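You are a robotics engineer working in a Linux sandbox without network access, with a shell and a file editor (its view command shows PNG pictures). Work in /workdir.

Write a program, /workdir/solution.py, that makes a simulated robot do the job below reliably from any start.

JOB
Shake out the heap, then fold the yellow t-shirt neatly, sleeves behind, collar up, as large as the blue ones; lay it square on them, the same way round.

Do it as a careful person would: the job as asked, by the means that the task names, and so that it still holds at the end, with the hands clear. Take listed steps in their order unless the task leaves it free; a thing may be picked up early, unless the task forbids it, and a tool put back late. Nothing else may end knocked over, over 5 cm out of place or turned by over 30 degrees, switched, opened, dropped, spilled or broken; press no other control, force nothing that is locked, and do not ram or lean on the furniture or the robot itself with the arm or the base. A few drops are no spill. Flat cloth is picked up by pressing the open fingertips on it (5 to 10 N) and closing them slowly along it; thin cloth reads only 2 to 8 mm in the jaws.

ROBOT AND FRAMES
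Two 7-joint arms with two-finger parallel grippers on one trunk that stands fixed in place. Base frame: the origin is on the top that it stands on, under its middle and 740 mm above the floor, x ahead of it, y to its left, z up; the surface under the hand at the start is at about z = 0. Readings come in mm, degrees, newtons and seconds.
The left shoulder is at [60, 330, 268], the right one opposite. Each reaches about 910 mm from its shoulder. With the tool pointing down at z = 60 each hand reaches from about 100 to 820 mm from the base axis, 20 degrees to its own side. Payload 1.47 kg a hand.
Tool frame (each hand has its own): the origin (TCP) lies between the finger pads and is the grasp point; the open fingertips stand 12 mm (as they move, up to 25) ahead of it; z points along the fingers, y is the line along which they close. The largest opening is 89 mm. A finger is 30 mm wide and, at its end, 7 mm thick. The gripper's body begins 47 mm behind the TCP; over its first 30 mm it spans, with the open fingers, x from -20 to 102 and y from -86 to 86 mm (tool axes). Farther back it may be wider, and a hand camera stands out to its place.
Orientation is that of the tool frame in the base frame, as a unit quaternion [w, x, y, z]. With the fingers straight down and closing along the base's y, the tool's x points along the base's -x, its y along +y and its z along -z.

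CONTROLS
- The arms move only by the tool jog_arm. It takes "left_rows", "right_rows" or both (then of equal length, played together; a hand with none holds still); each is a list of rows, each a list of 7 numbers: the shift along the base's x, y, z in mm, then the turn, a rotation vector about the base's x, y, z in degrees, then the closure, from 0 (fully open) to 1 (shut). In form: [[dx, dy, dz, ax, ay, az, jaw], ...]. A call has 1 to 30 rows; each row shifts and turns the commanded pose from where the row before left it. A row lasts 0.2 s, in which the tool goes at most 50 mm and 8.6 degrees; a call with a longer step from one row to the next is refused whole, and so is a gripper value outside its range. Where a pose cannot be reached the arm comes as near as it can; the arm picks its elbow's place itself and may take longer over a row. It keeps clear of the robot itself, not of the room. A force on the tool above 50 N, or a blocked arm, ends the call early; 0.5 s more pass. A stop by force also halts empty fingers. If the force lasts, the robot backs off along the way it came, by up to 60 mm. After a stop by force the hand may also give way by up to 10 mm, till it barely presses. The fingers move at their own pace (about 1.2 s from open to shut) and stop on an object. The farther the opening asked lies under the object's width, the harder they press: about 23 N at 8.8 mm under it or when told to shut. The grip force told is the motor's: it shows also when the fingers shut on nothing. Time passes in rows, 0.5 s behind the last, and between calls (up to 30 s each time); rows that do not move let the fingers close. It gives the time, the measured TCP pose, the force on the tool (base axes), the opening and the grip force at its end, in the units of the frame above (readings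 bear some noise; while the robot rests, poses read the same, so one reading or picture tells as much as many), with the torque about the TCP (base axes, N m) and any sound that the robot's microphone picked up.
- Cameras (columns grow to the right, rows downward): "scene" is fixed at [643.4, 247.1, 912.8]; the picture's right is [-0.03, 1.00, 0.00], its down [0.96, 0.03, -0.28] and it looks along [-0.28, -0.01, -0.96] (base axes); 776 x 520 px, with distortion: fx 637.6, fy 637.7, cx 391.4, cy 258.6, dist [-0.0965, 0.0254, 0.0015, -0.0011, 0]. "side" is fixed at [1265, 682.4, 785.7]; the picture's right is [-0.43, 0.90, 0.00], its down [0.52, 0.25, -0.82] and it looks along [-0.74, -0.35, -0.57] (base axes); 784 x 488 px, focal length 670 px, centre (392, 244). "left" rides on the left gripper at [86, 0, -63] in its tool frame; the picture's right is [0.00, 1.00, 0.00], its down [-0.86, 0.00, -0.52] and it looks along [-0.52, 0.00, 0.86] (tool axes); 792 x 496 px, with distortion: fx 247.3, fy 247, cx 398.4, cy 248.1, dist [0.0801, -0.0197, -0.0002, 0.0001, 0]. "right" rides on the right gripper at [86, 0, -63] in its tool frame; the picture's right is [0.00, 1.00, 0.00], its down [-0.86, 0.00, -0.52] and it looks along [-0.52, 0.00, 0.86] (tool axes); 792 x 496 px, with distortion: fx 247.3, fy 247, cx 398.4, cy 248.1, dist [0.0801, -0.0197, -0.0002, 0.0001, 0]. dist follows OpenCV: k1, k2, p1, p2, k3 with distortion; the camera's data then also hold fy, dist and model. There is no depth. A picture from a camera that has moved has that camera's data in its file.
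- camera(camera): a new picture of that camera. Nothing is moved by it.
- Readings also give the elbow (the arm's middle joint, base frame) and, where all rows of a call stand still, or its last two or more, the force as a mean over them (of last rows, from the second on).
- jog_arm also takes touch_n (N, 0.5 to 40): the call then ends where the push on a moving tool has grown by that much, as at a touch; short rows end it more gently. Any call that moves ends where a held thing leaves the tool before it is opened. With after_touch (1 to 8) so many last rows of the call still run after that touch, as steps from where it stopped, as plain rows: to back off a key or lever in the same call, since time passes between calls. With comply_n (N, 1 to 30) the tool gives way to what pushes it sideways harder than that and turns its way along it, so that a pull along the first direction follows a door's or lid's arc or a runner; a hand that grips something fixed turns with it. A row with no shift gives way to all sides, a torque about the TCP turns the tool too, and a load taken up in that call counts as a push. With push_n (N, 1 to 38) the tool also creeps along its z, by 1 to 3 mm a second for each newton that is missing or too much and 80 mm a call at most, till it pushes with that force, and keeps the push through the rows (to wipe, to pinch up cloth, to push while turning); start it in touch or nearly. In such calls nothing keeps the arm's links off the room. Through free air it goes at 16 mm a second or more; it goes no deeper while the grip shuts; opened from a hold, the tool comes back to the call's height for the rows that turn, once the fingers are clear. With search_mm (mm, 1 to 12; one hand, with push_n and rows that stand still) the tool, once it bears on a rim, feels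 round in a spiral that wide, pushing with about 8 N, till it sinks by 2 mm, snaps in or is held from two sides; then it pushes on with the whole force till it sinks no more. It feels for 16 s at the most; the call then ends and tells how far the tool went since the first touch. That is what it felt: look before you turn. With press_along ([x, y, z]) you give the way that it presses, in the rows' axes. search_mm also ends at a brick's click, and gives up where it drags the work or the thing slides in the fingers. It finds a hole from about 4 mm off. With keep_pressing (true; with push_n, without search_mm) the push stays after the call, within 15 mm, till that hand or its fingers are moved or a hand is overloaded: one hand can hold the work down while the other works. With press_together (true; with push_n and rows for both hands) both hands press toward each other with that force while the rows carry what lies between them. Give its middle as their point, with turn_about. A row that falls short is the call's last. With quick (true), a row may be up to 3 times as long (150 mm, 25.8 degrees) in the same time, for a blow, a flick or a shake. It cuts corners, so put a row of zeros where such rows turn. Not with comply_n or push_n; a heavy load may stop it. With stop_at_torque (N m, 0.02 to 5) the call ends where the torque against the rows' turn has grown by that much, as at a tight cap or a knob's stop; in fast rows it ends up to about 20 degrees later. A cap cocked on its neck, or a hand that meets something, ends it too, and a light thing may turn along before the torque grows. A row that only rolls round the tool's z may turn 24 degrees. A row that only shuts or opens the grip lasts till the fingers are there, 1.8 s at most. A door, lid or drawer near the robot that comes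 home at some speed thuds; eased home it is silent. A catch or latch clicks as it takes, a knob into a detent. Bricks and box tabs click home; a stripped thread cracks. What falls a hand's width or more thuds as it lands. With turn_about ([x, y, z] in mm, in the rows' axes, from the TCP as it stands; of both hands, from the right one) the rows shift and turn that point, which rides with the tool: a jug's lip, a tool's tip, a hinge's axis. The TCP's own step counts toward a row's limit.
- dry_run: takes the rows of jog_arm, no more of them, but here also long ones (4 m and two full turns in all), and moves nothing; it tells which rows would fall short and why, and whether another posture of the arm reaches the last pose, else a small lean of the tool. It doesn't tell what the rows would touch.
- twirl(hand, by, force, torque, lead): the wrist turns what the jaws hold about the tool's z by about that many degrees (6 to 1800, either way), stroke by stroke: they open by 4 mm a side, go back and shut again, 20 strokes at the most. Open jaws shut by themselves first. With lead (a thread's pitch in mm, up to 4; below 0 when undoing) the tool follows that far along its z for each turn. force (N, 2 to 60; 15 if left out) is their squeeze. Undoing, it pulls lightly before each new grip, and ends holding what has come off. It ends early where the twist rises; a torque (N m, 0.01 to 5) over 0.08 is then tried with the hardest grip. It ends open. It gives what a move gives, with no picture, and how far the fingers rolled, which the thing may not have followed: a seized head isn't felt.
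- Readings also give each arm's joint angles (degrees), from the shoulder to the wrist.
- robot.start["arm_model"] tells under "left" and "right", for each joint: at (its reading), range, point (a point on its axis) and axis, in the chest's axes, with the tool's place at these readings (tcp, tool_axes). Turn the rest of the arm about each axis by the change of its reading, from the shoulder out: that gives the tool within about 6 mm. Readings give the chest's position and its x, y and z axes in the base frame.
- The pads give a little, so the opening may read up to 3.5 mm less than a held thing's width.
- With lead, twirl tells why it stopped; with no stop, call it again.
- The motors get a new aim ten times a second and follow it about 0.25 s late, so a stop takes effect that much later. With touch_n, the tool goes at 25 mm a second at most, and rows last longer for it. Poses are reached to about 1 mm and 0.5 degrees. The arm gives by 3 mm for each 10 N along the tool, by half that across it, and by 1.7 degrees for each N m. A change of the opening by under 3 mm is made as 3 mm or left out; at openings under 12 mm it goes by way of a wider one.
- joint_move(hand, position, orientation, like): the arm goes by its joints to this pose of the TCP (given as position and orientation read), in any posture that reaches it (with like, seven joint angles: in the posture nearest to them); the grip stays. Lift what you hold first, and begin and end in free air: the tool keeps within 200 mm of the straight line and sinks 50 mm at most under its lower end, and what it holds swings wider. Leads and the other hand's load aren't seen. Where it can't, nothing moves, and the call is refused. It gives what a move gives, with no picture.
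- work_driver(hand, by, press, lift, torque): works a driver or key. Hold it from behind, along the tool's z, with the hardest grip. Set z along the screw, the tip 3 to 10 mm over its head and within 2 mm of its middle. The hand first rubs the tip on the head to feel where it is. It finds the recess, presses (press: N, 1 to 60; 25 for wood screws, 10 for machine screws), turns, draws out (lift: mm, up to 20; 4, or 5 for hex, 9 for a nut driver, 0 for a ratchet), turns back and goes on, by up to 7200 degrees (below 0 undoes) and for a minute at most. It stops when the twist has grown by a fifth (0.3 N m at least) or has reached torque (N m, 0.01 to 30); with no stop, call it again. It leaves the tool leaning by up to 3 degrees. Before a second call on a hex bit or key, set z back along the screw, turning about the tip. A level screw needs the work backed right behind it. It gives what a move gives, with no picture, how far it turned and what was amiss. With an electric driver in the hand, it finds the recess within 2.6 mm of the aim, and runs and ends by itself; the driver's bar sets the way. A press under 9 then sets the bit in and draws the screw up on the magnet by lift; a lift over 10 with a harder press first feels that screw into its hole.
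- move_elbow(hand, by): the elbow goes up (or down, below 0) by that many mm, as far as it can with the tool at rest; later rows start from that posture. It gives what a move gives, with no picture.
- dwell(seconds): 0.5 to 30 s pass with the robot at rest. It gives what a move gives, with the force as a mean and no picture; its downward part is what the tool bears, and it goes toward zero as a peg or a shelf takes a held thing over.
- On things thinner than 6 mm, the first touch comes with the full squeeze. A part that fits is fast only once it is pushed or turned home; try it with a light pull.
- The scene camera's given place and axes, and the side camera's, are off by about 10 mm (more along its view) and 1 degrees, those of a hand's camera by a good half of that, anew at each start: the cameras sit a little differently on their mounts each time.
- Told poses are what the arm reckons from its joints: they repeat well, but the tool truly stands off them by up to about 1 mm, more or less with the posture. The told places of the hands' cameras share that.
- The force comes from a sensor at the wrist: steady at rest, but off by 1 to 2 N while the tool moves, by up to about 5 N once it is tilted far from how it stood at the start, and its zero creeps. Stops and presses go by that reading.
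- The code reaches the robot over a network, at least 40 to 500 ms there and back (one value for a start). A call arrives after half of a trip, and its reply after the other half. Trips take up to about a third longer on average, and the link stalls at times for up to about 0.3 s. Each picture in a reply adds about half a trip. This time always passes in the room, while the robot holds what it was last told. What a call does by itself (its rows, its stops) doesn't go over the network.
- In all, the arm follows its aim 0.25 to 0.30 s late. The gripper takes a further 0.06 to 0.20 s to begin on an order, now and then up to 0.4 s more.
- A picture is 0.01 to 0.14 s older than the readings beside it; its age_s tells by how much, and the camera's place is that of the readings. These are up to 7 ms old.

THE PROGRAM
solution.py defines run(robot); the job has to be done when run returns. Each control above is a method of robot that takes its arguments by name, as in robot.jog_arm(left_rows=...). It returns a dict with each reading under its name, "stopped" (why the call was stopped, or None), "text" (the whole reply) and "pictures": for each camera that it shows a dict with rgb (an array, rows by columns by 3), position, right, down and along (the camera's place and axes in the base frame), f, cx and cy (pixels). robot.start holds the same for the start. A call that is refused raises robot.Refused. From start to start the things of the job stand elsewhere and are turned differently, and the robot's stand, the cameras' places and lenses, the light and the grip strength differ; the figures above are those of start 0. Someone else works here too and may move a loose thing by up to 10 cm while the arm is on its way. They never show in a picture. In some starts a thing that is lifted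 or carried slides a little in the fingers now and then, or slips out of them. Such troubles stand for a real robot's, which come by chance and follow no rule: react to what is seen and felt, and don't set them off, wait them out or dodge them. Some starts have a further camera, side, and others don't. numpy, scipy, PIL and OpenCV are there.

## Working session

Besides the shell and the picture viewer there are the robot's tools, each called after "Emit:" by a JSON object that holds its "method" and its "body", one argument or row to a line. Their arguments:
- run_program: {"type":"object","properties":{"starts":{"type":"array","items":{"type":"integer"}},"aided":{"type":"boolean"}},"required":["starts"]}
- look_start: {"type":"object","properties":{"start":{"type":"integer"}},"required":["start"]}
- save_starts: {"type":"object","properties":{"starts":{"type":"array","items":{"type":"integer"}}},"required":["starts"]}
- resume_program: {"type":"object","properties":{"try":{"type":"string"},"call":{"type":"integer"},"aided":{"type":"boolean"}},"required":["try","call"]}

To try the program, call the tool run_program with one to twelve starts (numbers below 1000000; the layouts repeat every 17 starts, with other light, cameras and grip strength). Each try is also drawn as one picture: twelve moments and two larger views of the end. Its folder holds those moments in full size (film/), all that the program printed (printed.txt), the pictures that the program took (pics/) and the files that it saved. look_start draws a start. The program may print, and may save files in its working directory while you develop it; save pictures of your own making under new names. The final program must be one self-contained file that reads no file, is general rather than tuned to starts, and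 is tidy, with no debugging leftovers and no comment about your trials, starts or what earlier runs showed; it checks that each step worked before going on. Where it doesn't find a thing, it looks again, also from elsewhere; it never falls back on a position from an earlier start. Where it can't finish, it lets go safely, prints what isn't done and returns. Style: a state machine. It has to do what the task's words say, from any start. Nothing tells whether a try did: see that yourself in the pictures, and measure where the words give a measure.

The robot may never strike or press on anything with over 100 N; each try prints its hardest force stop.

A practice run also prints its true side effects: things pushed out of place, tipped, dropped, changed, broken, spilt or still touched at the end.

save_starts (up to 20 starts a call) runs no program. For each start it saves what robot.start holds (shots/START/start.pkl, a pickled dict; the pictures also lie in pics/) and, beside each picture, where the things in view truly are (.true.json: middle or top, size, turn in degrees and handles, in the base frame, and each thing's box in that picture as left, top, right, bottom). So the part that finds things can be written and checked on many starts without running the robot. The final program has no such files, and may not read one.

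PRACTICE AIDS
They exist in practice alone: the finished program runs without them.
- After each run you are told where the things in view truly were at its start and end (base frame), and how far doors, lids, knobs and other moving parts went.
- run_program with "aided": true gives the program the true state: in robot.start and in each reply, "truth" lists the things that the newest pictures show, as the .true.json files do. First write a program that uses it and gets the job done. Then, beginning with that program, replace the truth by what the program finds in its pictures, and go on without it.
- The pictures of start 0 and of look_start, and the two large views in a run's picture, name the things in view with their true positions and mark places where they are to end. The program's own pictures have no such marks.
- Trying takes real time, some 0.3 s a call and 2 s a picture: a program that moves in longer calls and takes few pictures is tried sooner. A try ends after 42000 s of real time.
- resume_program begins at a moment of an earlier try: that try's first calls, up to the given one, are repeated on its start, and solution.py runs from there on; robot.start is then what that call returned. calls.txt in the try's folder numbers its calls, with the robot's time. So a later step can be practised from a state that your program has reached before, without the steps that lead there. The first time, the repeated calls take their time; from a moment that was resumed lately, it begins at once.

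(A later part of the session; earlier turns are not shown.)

View /tmp/m.jpg

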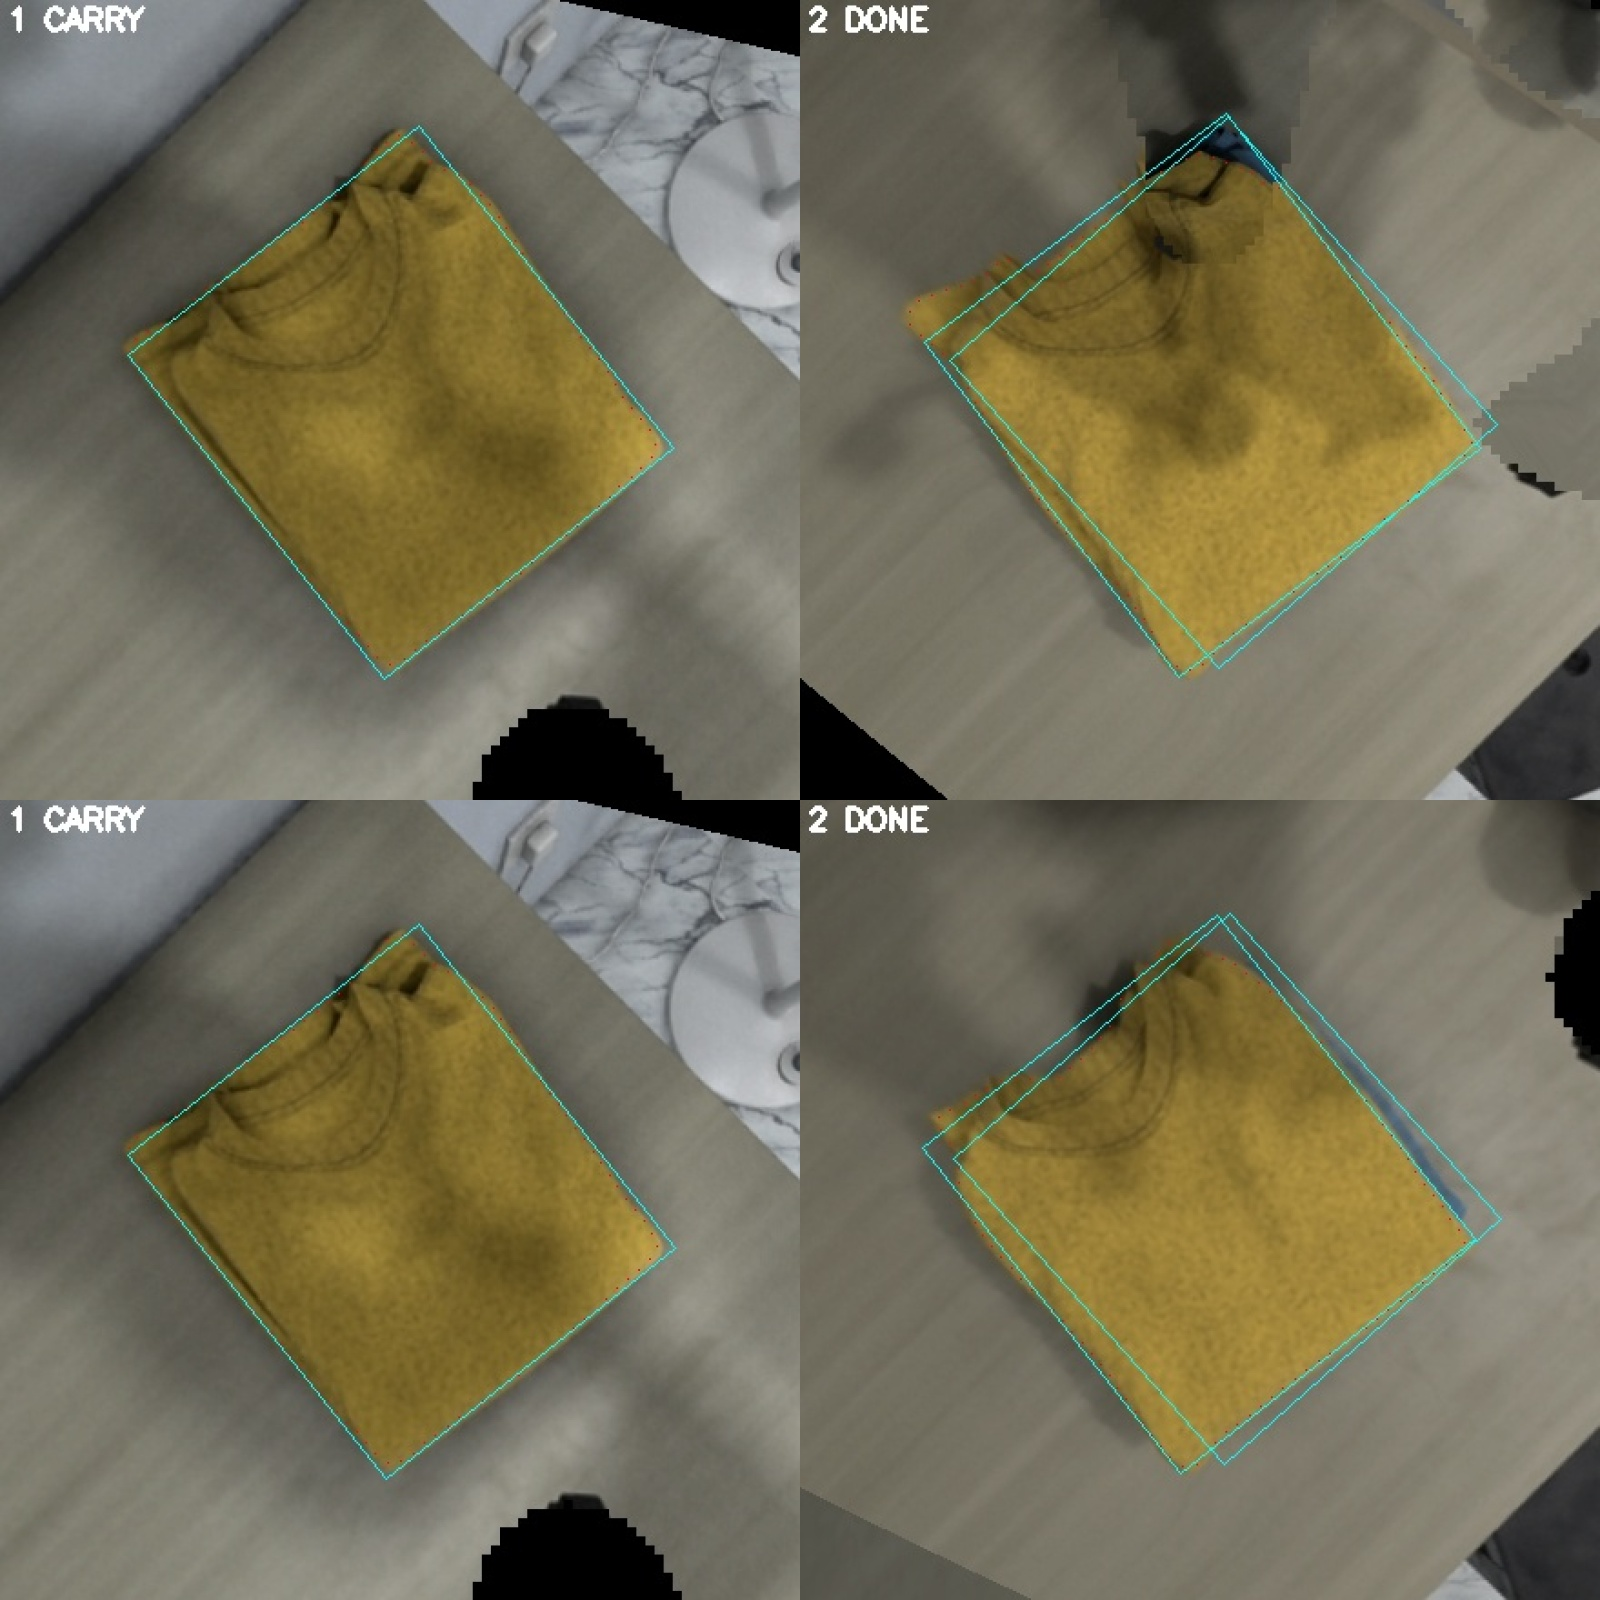

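```bash
cd /workdir; export OPENBLAS_NUM_THREADS=1; for s in 0 2 3 5 8 9; do echo "== $s"; grep -h -E "PACKET at|TRUE \{|FOLDS|PILE " runs/019_start$s/printed.txt | cut -c1-230 | head -7; done; python - <<'E'
import re,glob,numpy as np
for f in sorted(glob.glob('/workdir/runs/019*/printed.txt')):
    for l in open(f):
        if 'TRUE {' in l:
            d=eval(l[l.index('{'):l.index('}')+1]); c=np.array(d['corners'])[:,:2]
            print(f[-22:-12],np.linalg.norm(c-np.roll(c,1,0),axis=1).round(),d['top_z']); break
E
python dev/sheet.py 3 560 $(for s in 0 2 3 5 8 9; do n=$(python - <<E
import sys; sys.path.insert(0,'/workdir/dev')
import pickle
k=0
with open('/workdir/runs/019_start$s/seen.pkl','rb') as fh:
    try:
        while True:
            r=pickle.load(fh); k+=1
            if r[0] in('CARRY','DONE'): break
    except EOFError: pass
print('%02d'%k)
E
); echo runs/019_start$s/c$n.jpg; done)
```

```text
== 0
  PILE [308.1  46.3   0. ] 121.7 [202.5 223. ] BLUE [308.0, 45.0, 31.0] 124.0
  FOLDS {1: 104} FOLD_SIDE [267, 438] 334.6 TRUE open 0.96 top 27.0 cross 135
  FOLDS {1: 94, -1: 113} FOLD_SIDE [266, 444] 335.3 TRUE open 0.71 top 27.0 cross 81
  FOLDS {1: 93, -1: 113} FOLD_SIDE [260, 438] 336.5 TRUE open 0.69 top 27.0 cross 67
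  FOLDS {1: 93, -1: 113} FOLD_SIDE [258, 437] 336.5 TRUE open 0.53 top 38.0 cross 59
  FOLDS {1: 92, -1: 101} FOLD_HALF [258, 437] 336.7 TRUE open 0.52 top 40.0 cross 43
  PACKET at [218.  285.3] turn 37.3 size [203.6 231. ] want [207.5 234. ] misfit 322 {'size': 0.2, 'sticking out': 0.27, 'corners': 0.25, 'collar': 0.36} own [343.3 403. ] 159.0 pile [307.8  45.7] 121.7 clock 6173
== 2
  PILE [-220.3   93.6    0. ] 46.9 [206.  226.1] BLUE [-211.0, 99.0, 31.0] 50.0
  FOLDS {1: 105} FOLD_SIDE [588, -10] 217.9 TRUE open 0.92 top 26.0 cross 129
  FOLDS {1: 99, -1: 112} FOLD_SIDE [588, -8] 218.3 TRUE open 0.7 top 27.0 cross 83
  FOLDS {1: 98, -1: 108} FOLD_HALF [585, -4] 219.1 TRUE open 0.55 top 48.0 cross 46
  PACKET at [645.2 390.3] turn -5.2 size [216.  229.5] want [211.  237.1] misfit 658 {'size': 0.4, 'sticking out': 0.32, 'corners': 0.26, 'collar': 0.4} own [516.3 -66.4] 41.4 pile [-220.7   93.3] 46.6 clock 6334
    TRUE {'centre': [514.0, -74.0, 13.0], 'size': None, 'yaw': None, 'top_z': 41.0, 'neck': [594.0, 7.0, 8.0], 'corners': [[670.0, -67.0, 2.0], [546.0, 91.0, 2.0], [364.0, -59.0, 22.0], [504.0, -222.0, 15.0]]} BLUE [-211.0, 99.0, 
  PACKET at [ 8.8 68.6] turn -9.1 size [275.5 205.3] want [211.  237.1] misfit 73 {'size': 3.4, 'sticking out': 0.56, 'corners': 1.14, 'collar': 0.59} own [-166.1  138.3] 38.0 pile [-219.1   94. ] 47.2 clock 6925
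== 3
  PILE [-261.6  229.9    0. ] 41.5 [203.3 224.6] BLUE [-262.0, 231.0, 31.0] 44.0
  FOLDS {1: 104} FOLD_SIDE [555, 53] 214.3 TRUE open 0.95 top 21.0 cross 152
  FOLDS {1: 101, -1: 107} FOLD_SIDE [559, 53] 214.7 TRUE open 0.72 top 32.0 cross 93
  FOLDS {1: 100, -1: 97} FOLD_HALF [562, 54] 215.4 TRUE open 0.52 top 39.0 cross 42
  PACKET at [668.4 405.6] turn -2.8 size [204.5 228.1] want [208.3 235.6] misfit 672 {'size': 0.4, 'sticking out': 0.38, 'corners': 0.26, 'collar': 0.34} own [485.   -2.1] 38.7 pile [-261.6  229.8] 41.5 clock 4846
    TRUE {'centre': [479.0, -10.0, 15.0], 'size': None, 'yaw': None, 'top_z': 39.0, 'neck': [562.0, 54.0, 6.0], 'corners': [[640.0, -4.0, 7.0], [514.0, 152.0, 12.0], [334.0, -1.0, 13.0], [458.0, -150.0, 6.0]]} BLUE [-262.0, 231.0,
  PACKET at [-11.1  34.8] turn -5.1 size [212.4 221.6] want [208.3 235.6] misfit 37 {'size': 0.74, 'sticking out': 1.63, 'corners': 0.39, 'collar': 0.67} own [-246.8  255.4] 38.1 pile [-264.6  223.6] 43.1 clock 5541
== 5
  PILE [-238.3  169.4    0. ] 17.7 [196.3 214.2] BLUE [-237.0, 176.0, 31.0] 20.0
  FOLDS {1: 101} FOLD_SIDE [562, 42] 215.6 TRUE open 0.88 top 24.0 cross 140
  FOLDS {1: 93, -1: 108} FOLD_SIDE [557, 49] 217.9 TRUE open 0.67 top 30.0 cross 65
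  FOLDS {1: 93, -1: 97} FOLD_HALF [564, 48] 216.6 TRUE open 0.49 top 42.0 cross 40
  PACKET at [397.8 648.1] turn 16.2 size [210.7 228.1] want [201.3 225.2] misfit 674 {'size': 0.49, 'sticking out': 0.37, 'corners': 0.36, 'collar': 0.49} own [500.9 -11.9] 33.9 pile [-237.6  169.6] 17.7 clock 3943
    TRUE {'centre': [488.0, -11.0, 16.0], 'size': None, 'yaw': None, 'top_z': 46.0, 'neck': [588.0, 50.0, 14.0], 'corners': [[635.0, -25.0, 3.0], [550.0, 138.0, 11.0], [350.0, 3.0, 18.0], [462.0, -145.0, 15.0]]} BLUE [-237.0, 176.
  PACKET at [-8.8 78.1] turn 4.8 size [238.6 206.7] want [201.3 225.2] misfit 78 {'size': 1.97, 'sticking out': 2.67, 'corners': 1.08, 'collar': 1.04} own [-165.9  202.3] 22.9 pile [-237.3  169.7] 18.1 clock 4556
== 8
  PILE [264.9  40.8   0. ] 152.4 [202.7 222.8] BLUE [265.0, 39.0, 31.0] 155.0
== 9
  PILE [-170.3  116.2    0. ] 59.4 [205.9 224.9] BLUE [-164.0, 121.0, 31.0] 61.0
  FOLDS {1: 105} FOLD_SIDE [608, -74] 201.3 TRUE open 0.86 top 38.0 cross 133
  FOLDS {1: 102, -1: 109} FOLD_SIDE [617, -80] 200.6 TRUE open 0.69 top 36.0 cross 101
  FOLDS {1: 102, -1: 109} FOLD_SIDE [616, -69] 202.2 TRUE open 0.52 top 37.0 cross 64
  FOLDS {1: 103, -1: 97} FOLD_HALF [615, -70] 202.5 TRUE open 0.51 top 37.0 cross 55
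  PACKET at [712.8 172.8] turn -37.8 size [216.8 224.3] want [210.9 235.9] misfit 762 {'size': 0.61, 'sticking out': 0.48, 'corners': 0.44, 'collar': 0.44} own [ 528.9 -103.9] 21.1 pile [-170.7  116.4] 58.9 clock 4772
    TRUE {'centre': [523.0, -113.0, 16.0], 'size': None, 'yaw': None, 'top_z': 46.0, 'neck': [621.0, -65.0, 7.0], 'corners': [[675.0, -168.0, 3.0], [585.0, 23.0, 7.0], [390.0, -57.0, 17.0], [471.0, -245.0, 11.0]]} BLUE [-164.0, 12
019_start0 [191. 230. 194. 234.] 40.0
019_start2 [227. 201. 236. 215.] 41.0
019_start3 [233. 201. 236. 194.] 39.0
019_start5 [211. 184. 241. 186.] 46.0
019_start9 [218. 211. 211. 205.] 46.0
```

View /tmp/m.jpg

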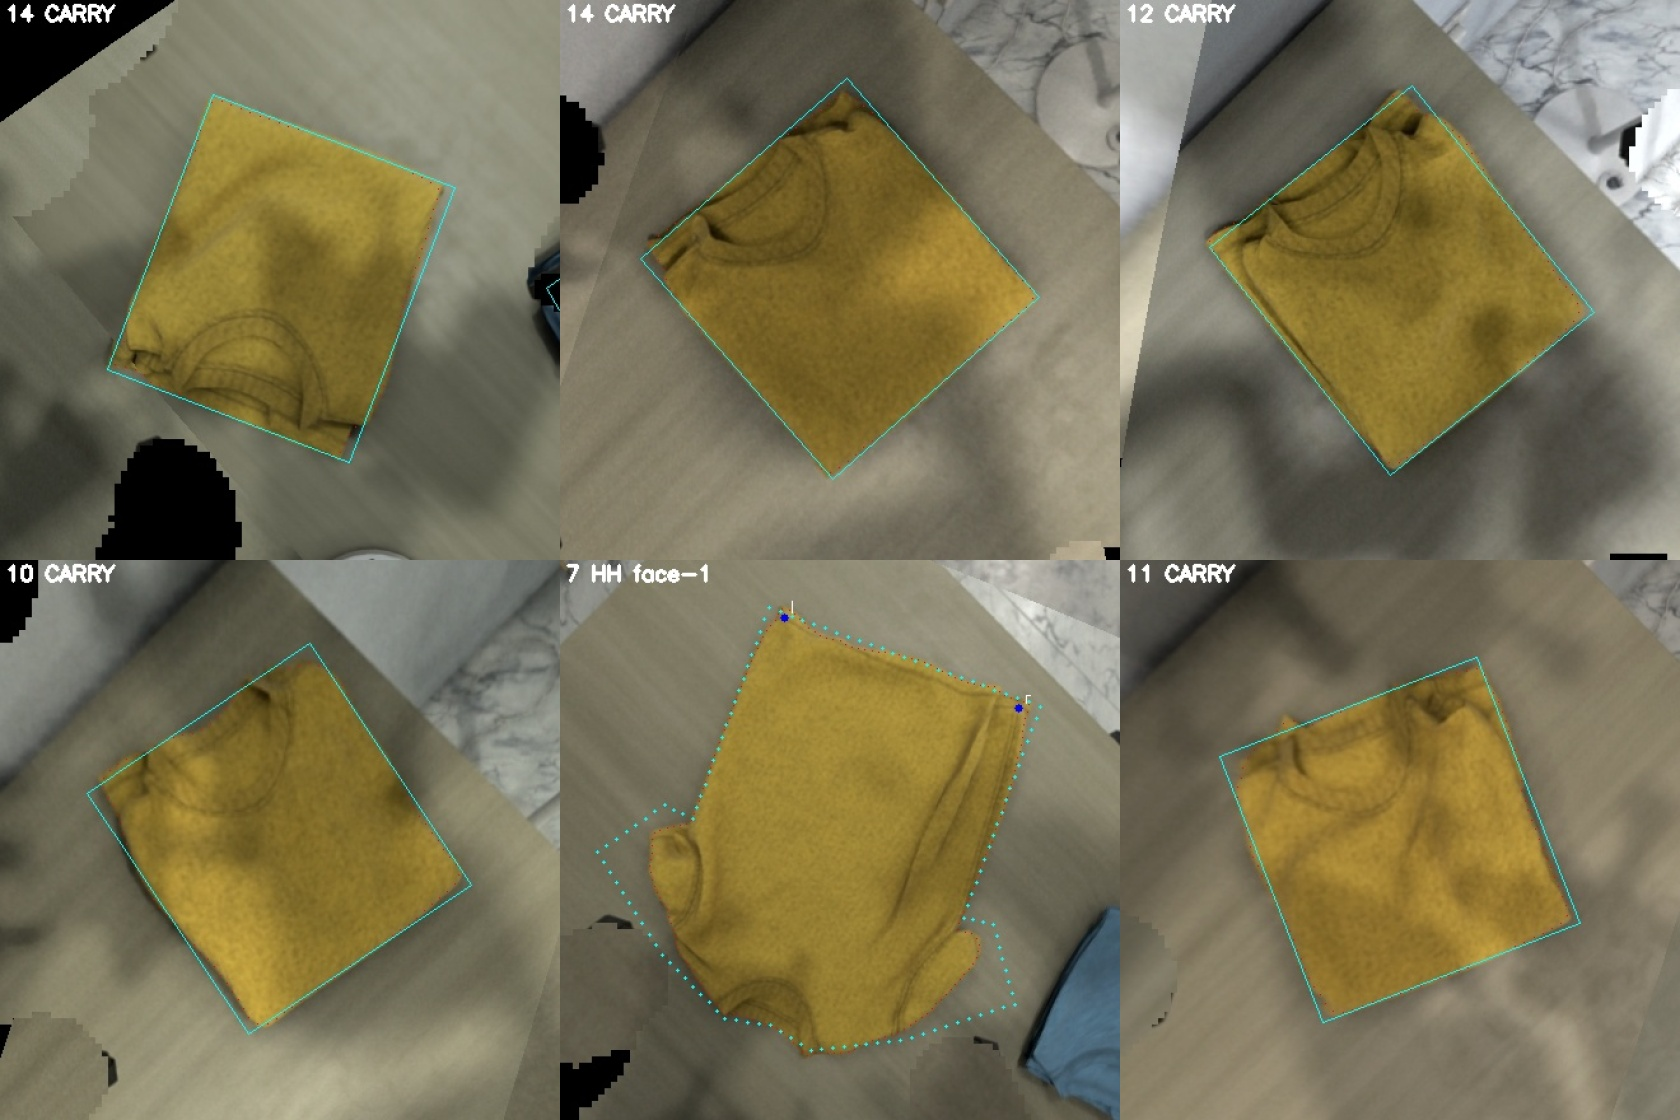

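```bash
cd /workdir; export OPENBLAS_NUM_THREADS=1; cat src/a_geom.py | sed -n 1,180p; sed -n 122,168p src/e_moves.py; python - <<'E'
import json,glob
for i in range(17):
    t=json.load(open(glob.glob(f'/workdir/shots/{i}/pics/*scene.true.json')[0]))
    t=t if isinstance(t,list) else t.get('things',t)
    b=[(x.get('centre'),x.get('yaw')) for x in t if 'blue' in x.get('name','')]
    print(i,b)
E
```

```text
import base64
import collections
import contextlib
import functools
import itertools
import re
from enum import Enum

import cv2
import numpy as np
from scipy import ndimage as ndi
from scipy.optimize import least_squares
from scipy.spatial.transform import Rotation

HANDS = ("left", "right")
UP = np.array([0.0, 0.0, 1.0])
CORNERS = np.array([(-1, -1), (1, -1), (1, 1), (-1, 1)])


class Trouble(Exception):
    """A step did not work; the state machine looks again and goes on from what it sees."""


class Slip(Trouble):
    """The cloth has left a hand."""


class NoWay(Trouble):
    """The arms cannot do a step where the shirt lies."""


class Unfinished(Exception):
    """The job cannot be finished."""


# ---------------------------------------------------------------- geometry

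def other(hand):
    return "left" if hand == "right" else "right"


def by_cost(option):
    return option[0]


def norm(v):
    return np.linalg.norm(v, axis=-1)


def unit(v):
    v = np.asarray(v, float)
    return v / np.maximum(norm(v), 1e-9)[..., None]


def heading(degrees):
    """The level unit vector at this angle from the base's x."""
    a = np.radians(degrees)
    return np.stack([np.cos(a), np.sin(a), 0 * a], -1)


def bearing(v):
    return np.degrees(np.arctan2(v[..., 1], v[..., 0]))


def wrap(degrees):
    return (degrees + 180) % 360 - 180


def at_height(p, z):
    return np.array([p[0], p[1], z], float)


def spin(rotvec):
    """Rotation matrices of rotation vectors (radians)."""
    rotvec = np.asarray(rotvec, float)
    return Rotation.from_rotvec(rotvec.reshape(-1, 3)).as_matrix().reshape(rotvec.shape + (3,))


def turn_between(a, b):
    """The rotation vectors that take frames a to frames b."""
    m = b @ np.swapaxes(a, -1, -2)
    return Rotation.from_matrix(m.reshape(-1, 3, 3)).as_rotvec().reshape(m.shape[:-1])


def tool_down(yaw, lean=0.0, toward=0.0):
    """Fingers down with the tool's x at this yaw, then leant so that they point toward a bearing."""
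    x = heading(yaw)
    frame = np.stack([x, np.cross(-UP, x), 0 * x - UP], -1)
    return spin(np.radians(lean)[..., None] * np.cross(-UP, heading(toward))) @ frame


def segment_distance(p, a, b):
    a, b = np.asarray(a, float), np.asarray(b, float)
    t = np.clip((p - a) @ (b - a) / max((b - a) @ (b - a), 1e-9), 0, 1)
    return norm(p - a - t[..., None] * (b - a))


class Frame:
    """Level axes of a shirt: up points to its collar, side to the right of that. May stand for many at once."""

    def __init__(self, origin, angle):
        self.origin, self.angle = np.asarray(origin, float) * [1, 1, 0], angle
        self.up, self.side = heading(angle), heading(angle - 90)

    def __getitem__(self, index):
        return Frame(self.origin[index], self.angle[index])

    def at(self, local):
        """The places of points given as (side, up)."""
        local = np.asarray(local, float)
        origin = self.origin if local.ndim == 1 else self.origin[..., None, :]
        return origin + local @ np.stack([self.side, self.up], -2)

    def local(self, points):
        offset = points - self.origin
        return np.stack([(offset * self.side).sum(-1), (offset * self.up).sum(-1)], -1)


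class Box(Frame):
    """A folded shirt or a pile of them, with its origin in the middle; the size is width and length."""

    def __init__(self, origin, angle, size, height=0.0):
        super().__init__(origin, angle)
        self.size, self.height = np.array(size, float), height

    def __getitem__(self, index):
        return Box(self.origin[index], self.angle[index], self.size, self.height)

    def facing(self, angle):
        """The same rectangle, with that one of its four edges up which is nearest to the angle."""
        quarters = round(wrap(angle - self.angle) / 90)
        return Box(self.origin, self.angle + 90 * quarters, np.roll(self.size, quarters), self.height)

    def toward(self, goal, share):
        """Where it is after a share of the arc to the goal, turning evenly about one point."""
        turn, chord = wrap(goal.angle - self.angle), goal.origin - self.origin
        length = norm(chord) * share * np.sinc(share * turn / 360) / np.sinc(turn / 360)
        shift = length[..., None] * heading(bearing(chord) + (share - 1) * turn / 2)
        return Box(self.origin + shift, self.angle + share * turn, self.size)

    def outside(self, points):
        beyond = np.abs(self.local(points)) - self.size / 2
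        return norm(np.maximum(beyond, 0)) + np.minimum(beyond.max(-1), 0)

    def corners(self, margin=0.0):
        return self.at(CORNERS * (self.size / 2 + margin))


class View:
    """A picture with its camera's data."""

    def __init__(self, picture):
        self.rgb = picture["rgb"]
        self.position = np.array(picture["position"], float)
        self.axes = np.array([picture["right"], picture["down"], picture["along"]], float)
        self.lens = np.array([[picture["f"], 0, picture["cx"]],
                              [0, picture.get("fy", picture["f"]), picture["cy"]], [0, 0, 1.0]])
        self.dist = np.array(picture.get("dist", np.zeros(5)), float)

    def pixels(self, local):
        """Pixels of points given in the camera's axes; far outside the picture where not in view."""
        z = np.maximum(local[..., 2], 1e-3)
        x, y = local[..., 0] / z, local[..., 1] / z
        r2 = np.minimum(x * x + y * y, 100)
        (fx, _, cx), (_, fy, cy) = self.lens[:2]
        k1, k2, p1, p2, k3 = self.dist
        gain = 1 + r2 * (k1 + r2 * (k2 + r2 * k3))
        u = fx * (x * gain + 2 * p1 * x * y + p2 * (r2 + 2 * x * x)) + cx
        v = fy * (y * gain + p1 * (r2 + 2 * y * y) + 2 * p2 * x * y) + cy
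        ahead = (local[..., 2] > 1) & (r2 < 1.1 * (cx * cx + cy * cy) / fx ** 2 + 0.1)
        return np.where(ahead[..., None], np.stack([u, v], -1), -999).astype(np.float32)

    def project(self, points):
        return self.pixels((points - self.position) @ self.axes.T)

    def holds(self, pixels):
        return ((pixels > 2) & (pixels < np.array(self.rgb.shape[1::-1]) - 3)).all(-1)
        cost = np.array(self.reach["left"].path_cost(left) + self.reach["right"].path_cost(right))
        near = cost < 40
        left, right = self.reach["left"].bones(left[near]), self.reach["right"].bones(right[near])
        cost[near] += (np.maximum(175 - sphere_gaps(left, 0, right, 0).min((1, 2)), 0) / 20) ** 2
        return cost

    # ---- going about with empty hands

    def steps(self, goals):
        """Joint moves that bring the hands to these postures in turn; where they block each other, one steps aside."""
        body, planner = self.body, self.planner

        def orders():
            yield list(goals.items())
            yield list(goals.items())[::-1]
            for hand in HANDS * 3:
                busy = np.linspace(body.posture(other(hand)), goals[other(hand)], 9)
                refuge = self.aside(hand, busy, False)
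                if refuge is not None:
                    yield [(hand, refuge), (other(hand), goals[other(hand)]), (hand, goals[hand])]
            for hand, last in zip(HANDS * 4, np.repeat(HANDS * 2, 2)):
                yield [*((arm, planner.tucked(arm)) for arm in (hand, other(hand))),
                       *((arm, goals[arm]) for arm in (other(last), last))]

        for order in orders():
            stands = {hand: body.posture(hand) for hand in HANDS}
            steps = []
            for hand, goal in order:
                if np.abs(goal - stands[hand]).max() < 0.02:
                    continue
                others = body.arms[other(hand)].spheres(stands[other(hand)][None])[0]
                clear = planner.clearance(hand, goal[None], others)[0] > 4
                route = planner.route(hand, stands[hand], goal, others, HOVER) if clear else None
                if route is None:
                    break
                steps += [(hand, posture) for posture in route]
                stands[hand] = goal
            else:
                return steps
        raise Trouble("there is no free way for the arms")

    def travel(self, goals):
        """Bring empty hands to these postures, planning anew where an arm comes out otherwise than asked."""
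        goals = {**{hand: self.body.posture(hand) for hand in HANDS}, **goals}
        for _ in range(4):
            for hand, posture in self.steps(goals):
                self.body.swing(hand, posture)
0 [([308.0, 45.0, 31.0], 34.0), ([311.0, 45.0, 10.0], 32.0)]
1 [([287.0, 59.0, 31.0], 74.0), ([288.0, 55.0, 10.0], 71.0)]
2 []
3 []
4 []
5 []
6 []
7 []
8 [([265.0, 39.0, 31.0], 65.0), ([262.0, 33.0, 10.0], 63.0)]
9 []
10 []
11 [([265.0, 83.0, 31.0], 17.0), ([259.0, 77.0, 10.0], 14.0)]
12 []
13 []
14 [([496.0, -321.0, 31.0], 120.0), ([498.0, -320.0, 10.0], 118.0)]
15 []
16 []
```

```bash
cd /workdir; export OPENBLAS_NUM_THREADS=1; cat dev/ed.py; python - <<'E'
import sys; sys.path.insert(0,'/workdir/dev')
from ed import edit
edit('src/b_arm.py',
('''TABLE_LENGTH, TABLE_DEPTH = 1430.0, 810.0
SHELF_DEPTH, SHELF_HEIGHT, SHELF_MARGIN = 300.0, 678.0, 30.0''','''TABLE_LENGTH, TABLE_DEPTH, TABLE_RIM = 1430.0, 810.0, 8.0      # the outline runs this far outside the table's edges
SHELF_DEPTH, SHELF_HEIGHT, SHELF_MARGIN, WALL_MARGIN = 300.0, 678.0, 30.0, 15.0'''),
('''    def __init__(self, angle, end, wall):
        self.axes = np.array([heading(angle), heading(angle + 90), UP])   # to the free end, to the wall, up
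        self.end, self.wall = end, wall
        self.pile = None
''','''    def __init__(self, angle, end, wall):
        self.pile = None
        self.place(angle, end, wall)

    def place(self, angle, end, wall):
        self.axes = np.array([heading(angle), heading(angle + 90), UP])   # to the free end, to the wall, up
        self.end, self.wall = end, wall
        self.table = Box([end - TABLE_LENGTH / 2, wall - TABLE_DEPTH / 2, 0] @ self.axes, angle, (TABLE_DEPTH, TABLE_LENGTH))
'''),
('''        u, v = points @ self.axes[0] - self.end, points @ self.axes[1] - self.wall
        return np.minimum(np.minimum(-u, u + TABLE_LENGTH), np.minimum(-v, v + TABLE_DEPTH))
''','''        u, v = points @ self.axes[0] - self.end, points @ self.axes[1] - self.wall
        return np.minimum(np.minimum(-u, u + TABLE_LENGTH), np.minimum(-v, v + TABLE_DEPTH))
'''),
('''bracket - SHELF_MARGIN / 2, fan, -v, u + TABLE_LENGTH])''','''bracket - SHELF_MARGIN / 2, fan, self.from_walls(centres) - WALL_MARGIN])'''))
edit('src/d_sight.py',
('''def unhidden(eye, points, spheres):''','''class TableEdges:
    """Keeps the room's place true to the table's edges, as the hands' cameras come to see them from near."""

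    def __init__(self, room):
        self.room, self.first = room, np.array([room.table.angle, room.end, room.wall])
        corners = room.table.corners(-TABLE_RIM)
        self.places = np.linspace(corners, np.roll(corners, -1, 0), 25)[2:-2].reshape(-1, 3)
        self.outward = np.tile(heading(room.table.angle + np.array([180, 270, 0, 90])), (21, 1))
        self.seen = np.zeros(len(self.places), bool)

    def add(self, view):
        """Find where the wood ends, across each edge, and fit the room to all that has been found."""
        probes = self.places[:, None] + np.arange(-50, 51, 2.0)[:, None] * self.outward[:, None]
        pixels = view.project(probes)
        warmth = cv2.remap(tints(view.rgb)[0], pixels, None, cv2.INTER_LINEAR)
        clear = (view.holds(pixels).all(1) & unhidden(view.position, probes[:, ::10], view.blinds).all(1)
                 & (norm(self.places - view.position) < 2.2 * view.position[2])
                 & (np.ptp(warmth, axis=1) < 0.5) & (warmth[:, :8].mean(1) > warmth[:, -8:].mean(1) + 0.1))
        self.places[clear] = probes[clear, ndi.gaussian_filter1d(warmth[clear], 2, axis=1, order=1).argmin(1)]
        self.seen |= clear

        def misses(pose):
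            return np.r_[Room(*pose).on_table(self.places[self.seen]) - TABLE_RIM, (pose - self.first) * [2, 0.15, 0.15]]

        self.room.place(*least_squares(misses, self.first, loss="soft_l1", f_scale=2).x)


def unhidden(eye, points, spheres):'''))
edit('src/e_moves.py',
('''        self.planner = Planner(body.arms, room)
''','''        self.planner, self.edges = Planner(body.arms, room), TableEdges(room)
'''),
('''            else with_radii(self.body.spheres(hand), RADII + 14) for hand in HANDS])
        return view''','''            else with_radii(self.body.spheres(hand), RADII + 14) for hand in HANDS])
        if camera in HANDS:
            self.edges.add(view)
        return view'''))
edit('src/g_eyes.py',
('''        room = self.room
        middle = (room.end - TABLE_LENGTH / 2) * room.axes[0] + (room.wall - TABLE_DEPTH / 2) * room.axes[1]
        views, looks''','''        room = self.room
        views, looks'''),
('Chart(middle, 840','Chart(room.table.origin, 840'))
E
cat > /tmp/edges.py <<'E'
import sys; sys.path.insert(0,'/workdir/dev')
from lib import *
import os
for run in sys.argv[1:]:
    n=int(run.split('start')[1]); d='/workdir/runs/'+run
    s=start(n%17); arms=arms_of(s)
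    room=Room(*[float(x) for x in [l for l in open(d+'/printed.txt') if l.startswith('room')][0].split()[1:]]); T=TableEdges(room)
    sh={h:camera_shift(loadview(f'{d}/pics/000_{h}.png'),88.8) for h in HANDS}
    R=list(recs(d+'/log.pkl')); fs=sorted(f for f in glob.glob(d+'/pics/*.png') if not os.path.basename(f).startswith('000'))
    k=0; out=[]; t0=time.time()
    for name,a,rep in R:
        if name!='camera': continue
        f=fs[k]; k+=1
        h=a['camera']; assert h in f,(h,f)
        if h not in HANDS: continue
        v=loadview(f); v.position+=sh[h]@v.axes
        q={x:np.radians(rep[x+'_joint angles'])[None] for x in HANDS}; c={x:arms[x].spheres(q[x])[0] for x in HANDS}; p,fr=arms[h].pose(q[h])
        v.blinds=np.concatenate([POLE_SPHERES,own_blinds(c[h],p[0],fr[0]),with_radii(c[other(h)],RADII+14)])
        T.add(v); out.append('%d:%.1f,%d,%d'%(T.seen.sum(),room.table.angle,room.end,room.wall))
    print(run,T.first,*[out[i] for i in (1,3,5,7,11,20,40) if i<len(out)],out[-1],'%.2fs'%((time.time()-t0)/len(out)))
    m=room.on_table(T.places)-TABLE_RIM
    for e in range(4): print('   edge',e,m[e::4][T.seen[e::4]].round().astype(int))
E
python /tmp/edges.py 019_start0 019_start2 019_start3 019_start5 019_start8 019_start9
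```

```text
def edit(f,*pairs):
    s=open('/workdir/'+f).read()
    for a,b in pairs:
        assert s.count(a)==1,(f,a,s.count(a)); s=s.replace(a,b)
    open('/workdir/'+f,'w').write(s)Traceback (most recent call last):
  File "/tmp/edges.py", line 17, in <module>
    q={x:np.radians(rep[x+'_joint angles'])[None] for x in HANDS}; c={x:arms[x].spheres(q[x])[0] for x in HANDS}; p,fr=arms[h].pose(q[h])
                    ~~~^^^^^^^^^^^^^^^^^^^
KeyError: 'left_joint angles'
```

```bash
cd /workdir; export OPENBLAS_NUM_THREADS=1; python - <<'E'
s=open('/tmp/edges.py').read()
s=s.replace("        if name!='camera': continue\n","        if 'left_joint angles' in rep: last=rep\n        if name!='camera': continue\n        rep=last\n").replace("k=0; out=[]","last=s; k=0; out=[]")
open('/tmp/edges.py','w').write(s)
E
python /tmp/edges.py 019_start0 019_start2 019_start3 019_start5 019_start8 019_start9
```

```text
019_start0 [  46. 1021.  423.] 35:45.5,1022,425 35:45.5,1022,425 43:45.6,1022,426 48:45.8,1024,423 51:45.8,1025,427 51:45.4,1028,430 52:45.0,1027,432 56:45.1,1032,440 0.05s
   edge 0 [-36 -36]
   edge 1 [ -4 -11  -8 -11 -10  75  30  -5 -19 -16 -15 -12 -11 -12  35 -16 -13 -14 -11]
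   edge 2 [ 4  3  3  4  2  3 -3 -4 -3 -3 -2 -4 -3 -3 -4 -4  1 -1  0  1  7]
   edge 3 [ -3 -12 -11 -10  -5  -2  -3  -2  -3  -4  -7  -8 -25 -22]
019_start2 [-44. 625. 537.] 29:-44.9,627,541 29:-44.9,627,540 65:-45.5,621,546 72:-44.7,624,539 78:-43.8,623,546 79:-43.6,618,542 79:-43.6,614,542 79:-45.1,587,547 0.05s
   edge 0 [  0  -1  -1   0  -1  -3  -2  -3 -13  -8 -13 -13  -6 -11  -5  -6  -9  -9]
   edge 1 [-24 -25 -24 -23 -23 -24 -25 -24 -21 -22 -24 -23 -22 -23 -26 -19 -11 -10 -15]
   edge 2 [-43 -38 -82 -43 -40   6 -39 -38   8 -41 -40   8 -39 -36 -36  13 -34 -40 -41 -35 -36]
   edge 3 [ -5  -4  -3  -5  -4  -3  -6  -7  -8  -9 -13 -12 -15 -14  -3  -2  -2  -5  -6  -5  -4]
019_start3 [-46. 523. 549.] 30:-45.3,529,556 30:-45.3,529,556 53:-43.4,525,545 60:-44.0,526,546 64:-44.0,522,546 67:-44.3,521,542 72:-44.1,522,546 72:-44.3,521,545 0.05s
   edge 0 [-20 -19 -20 -21 -22 -21 -22 -23 -24 -23 -24 -25 -24 -25 -26]
   edge 1 [ -2  -2  -3  -5  -7  -6  -8 -12 -10 -17 -19 -19 -19 -18 -16 -16 -16 -26]
   edge 2 [  2   1   2  -6  -3  -4  -7  -4  -3  -4  -7  -8  -9  -8  -7  -6  -7  -8 -11 -12 -11]
   edge 3 [ -3  -3  -7  -4  -2  -4  -6  -5  -7 -13  -9  -8 -10 -10 -15 -11 -11 -13]Traceback (most recent call last):
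  File "/tmp/edges.py", line 16, in <module>
    h=a['camera']; assert h in f,(h,f)
                          ^^^^^^
AssertionError: ('side', '/workdir/runs/019_start5/pics/1001_left.png')
```

```bash
cd /workdir; export OPENBLAS_NUM_THREADS=1; python - <<'E'
import sys,re; sys.path.insert(0,'/workdir/dev')
s=open('src/d_sight.py').read()
a=s.index('class TableEdges'); b=s.index('def unhidden')
s=s[:a]+'''class TableEdges:
    """Keeps the room's place true to the table's edges, as the hands' cameras come to see them from near."""

    def __init__(self, room):
        self.room, self.first = room, np.array([room.table.angle, room.end, room.wall])
        corners = room.table.corners(-TABLE_RIM)
        self.places = np.linspace(corners, np.roll(corners, -1, 0), 25)[2:-2].reshape(-1, 3)
        self.outward = np.tile(heading(room.table.angle + np.array([180, 270, 0, 90])), (21, 1))
        self.found, self.errors = self.places.copy(), np.full(len(self.places), 1e4)

    def add(self, view):
        """Find where the wood ends, across each edge, and fit the room to the surest of all that has been found.
        A view is the less sure the more it slants, and from beyond an edge it also shows the table's flank."""
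        probes = self.places[:, None] + np.arange(-50, 51, 2.0)[:, None] * self.outward[:, None]
        pixels, rays = view.project(probes), self.places - view.position
        warmth = cv2.remap(tints(view.rgb)[0], pixels, None, cv2.INTER_LINEAR)
        errors = 2 + (0.01 * norm(rays) ** 2 + 100 * np.maximum(-(rays * self.outward).sum(1), 0)) / view.position[2]
        better = (view.holds(pixels).all(1) & unhidden(view.position, probes[:, ::10], view.blinds).all(1) & (errors < self.errors)
                  & (np.ptp(warmth, axis=1) < 0.5) & (warmth[:, :8].mean(1) > warmth[:, -8:].mean(1) + 0.1))
        self.found[better] = probes[better, ndi.gaussian_filter1d(warmth[better], 2, axis=1, order=1).argmin(1)]
        self.errors[better] = errors[better]

        def misses(pose):
            return np.r_[(Room(*pose).on_table(self.found) - TABLE_RIM) / self.errors, (pose - self.first) * [1.2, 0.1, 0.1]]

        self.room.place(*least_squares(misses, self.first, loss="soft_l1").x)


'''+s[b:]
open('src/d_sight.py','w').write(s)
s=open('/tmp/edges.py').read()
s=s.replace("T.seen.sum()","(T.errors<20).sum()").replace("room.on_table(T.places)","room.on_table(T.found)").replace("m[e::4][T.seen[e::4]].round().astype(int))","m[e::4][T.errors[e::4]<20].round().astype(int),np.median(T.errors[e::4]).round())")
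s=s.replace("fs=sorted(f for f in glob.glob(d+'/pics/*.png') if not os.path.basename(f).startswith('000'))","fs=sorted((f for f in glob.glob(d+'/pics/*.png') if not os.path.basename(f).startswith('000')),key=lambda f:int(os.path.basename(f).split('_')[0]))")
open('/tmp/edges.py','w').write(s)
E
python /tmp/edges.py 019_start0 019_start2 019_start3 019_start5 019_start8 019_start9
```

```text
019_start0 [  46. 1021.  423.] 33:46.0,1022,423 33:46.0,1022,423 42:45.8,1021,426 50:45.3,1023,427 52:45.3,1024,427 52:45.2,1024,427 53:45.1,1024,427 59:45.2,1024,428 0.05s
   edge 0 [-31 -30 -30 -29 -29] 40.0
   edge 1 [ 0  1  0 -1  0 -3 -2 -1 -1 -2 -3 -2 -1 -6 -3 -3 -4 -5 -6] 5.0
   edge 2 [-1  0 -2  1 -3 -2 -4 -3 -3 -4 -4  1  1  0  0  1  1  4  4  3  3] 8.0
   edge 3 [-20 -21 -22 -23 -25 -24 -23 -20 -23 -22 -21 -20 -20 -20] 12.0
019_start2 [-44. 625. 537.] 29:-44.7,628,547 29:-44.7,628,547 63:-44.6,621,548 73:-43.9,621,539 79:-44.1,621,537 80:-44.8,624,535 80:-44.3,625,541 80:-44.3,625,541 0.05s
   edge 0 [-31 -32 -32 -32 -34 -36 -36 -37 -35 -37 -37 -39 -39 -38 -40 -40 -40 -42 -23] 9.0
   edge 1 [ -8 -10  -9  -9  -7 -10 -14 -14 -13 -17 -17 -16 -16 -12 -12 -17 -16 -16 -16] 8.0
   edge 2 [ -1  -1   2   2   0   0   0  -2  -1  -1  -3  -3  -5  -5  -6  -6  -4  -4  -4 -10  -9] 5.0
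   edge 3 [ -4  -6  -8  -9  -9  -9  -8 -12 -12  -9 -11 -11 -13 -12 -14 -14 -15 -19 -21 -20 -20] 10.0
019_start3 [-46. 523. 549.] 30:-45.2,522,556 30:-45.2,522,556 53:-43.9,520,546 61:-44.2,519,542 67:-44.3,519,542 68:-44.3,520,541 73:-44.2,525,544 74:-44.1,525,545 0.05s
   edge 0 [-23 -22 -24 -25 -26 -25 -26 -27 -28 -27 -28 -29 -28 -29 -30] 12.0
   edge 1 [  1  -1   0  -2  -4  -6  -8 -10 -10 -12 -12 -12 -18 -18 -20 -21 -17 -21 -21] 9.0
   edge 2 [ 1  0  3  2  1  0 -1 -2 -1 -2 -4 -5 -6 -5 -6 -3 -4 -5 -8 -9 -6] 6.0
   edge 3 [ -3  -2  -4  -4  -4  -6  -8  -8 -10 -10 -12 -16 -16 -18 -17 -13 -13 -15 -15] 9.0
019_start5 [-43. 541. 525.] 26:-43.4,533,537 26:-43.4,533,537 36:-43.6,531,535 38:-43.7,530,533 46:-44.0,528,532 51:-44.1,528,534 51:-43.7,528,539 56:-43.9,529,540 0.05s
   edge 0 [-16 -18 -19] 27.0
   edge 1 [ -1  -2  -3  -4  -5  -7  -8 -14 -13 -14 -13 -16 -13 -14 -15 -14 -21 -22] 10.0
   edge 2 [ 3  5  6  5  3  2  0  3  1  0  0 -1 -1 -2 -2 -3 -3 -4 -4 -5 -6] 7.0
   edge 3 [ -6  -9  -6  -7 -12 -13 -14 -17 -22 -15  -6  -7  -4  -7] 11.0
019_start8 [  46. 1027.  429.] 32:45.9,1025,424 32:45.9,1025,424 42:45.6,1024,429 49:45.4,1027,428 49:45.1,1029,431 51:45.1,1029,432 53:45.0,1027,433 53:45.0,1027,433 0.05s
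   edge 0 [] 10000.0
   edge 1 [ -8  -8  -3  -2  -5  -4  -5  -6  -3  -4  -5  -4  -7 -10  -6  -9  -8] 7.0
   edge 2 [-1  0  1 -1  0  1 -1  0  0  1  2  2  3  3  2 -3 -3 -4 -4 -3 -2] 7.0
   edge 3 [-18 -16 -17 -16 -17 -16 -17 -16 -17 -16 -17 -16 -17 -26 -25] 9.0
019_start9 [-46. 715. 555.] 27:-45.3,728,560 27:-45.3,728,560 35:-44.1,728,549 37:-43.6,728,544 47:-44.3,728,535 53:-44.3,728,536 55:-44.2,728,536 80:-44.5,725,539 0.05s
   edge 0 [-34 -35 -36 -37 -36 -36 -35 -36 -35 -34 -35 -33 -34 -33 -32 -33 -32 -33 -31 -30 -31] 13.0
   edge 1 [ -9  -9 -10   4   1 -11  -8 -10 -11 -11 -18 -10 -13 -13 -13 -15 -14 -14 -13] 7.0
   edge 2 [-2 -1 -2 -3 -4 -3 -4  0  3  2  1 -2 -1 -1 -2 -3 -4 -3 -4 -4 -5] 6.0
   edge 3 [ -8  -8  -9  -9 -14 -14 -11 -11 -10 -18  -1  -7 -22 -22 -27 -30 -27 -29 -28] 10.0
```

```bash
cd /workdir; export OPENBLAS_NUM_THREADS=1; cat > /tmp/e2.py <<'E'
import sys; sys.path.insert(0,'/workdir/dev')
from lib import *
d='/workdir/runs/022_start3'
sh={h:camera_shift(loadview(f'/workdir/runs/019_start3/pics/000_{h}.png'),88.8) for h in HANDS}; print(sh)
room=Room(-44.6,525,545); tiles=[]
for f in ['304_left','308_right']:
    v=loadview(f'{d}/pics/{f}.png'); v.position+=sh[f[4:]]@v.axes
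    w=np.clip((tints(v.rgb)[0]+0.2)*400,0,255).astype(np.uint8)
    for im in (v.rgb[...,::-1].copy(),cv2.cvtColor(w,cv2.COLOR_GRAY2BGR)):
        c=room.table.corners(-8); P=np.linspace(c,np.roll(c,-1,0),60).reshape(-1,3)
        for p in v.project(P): cv2.circle(im,tuple(int(x) for x in p),1,(0,0,255),-1)
        tiles.append(im)
cv2.imwrite('/tmp/m.jpg',np.vstack([np.hstack(tiles[:2]),np.hstack(tiles[2:])]))
E
python /tmp/e2.py
```

```text
{'left': array([ -1.9,  -1.4, -13.8]), 'right': array([ 6. ,  0.6, -2.2])}
```

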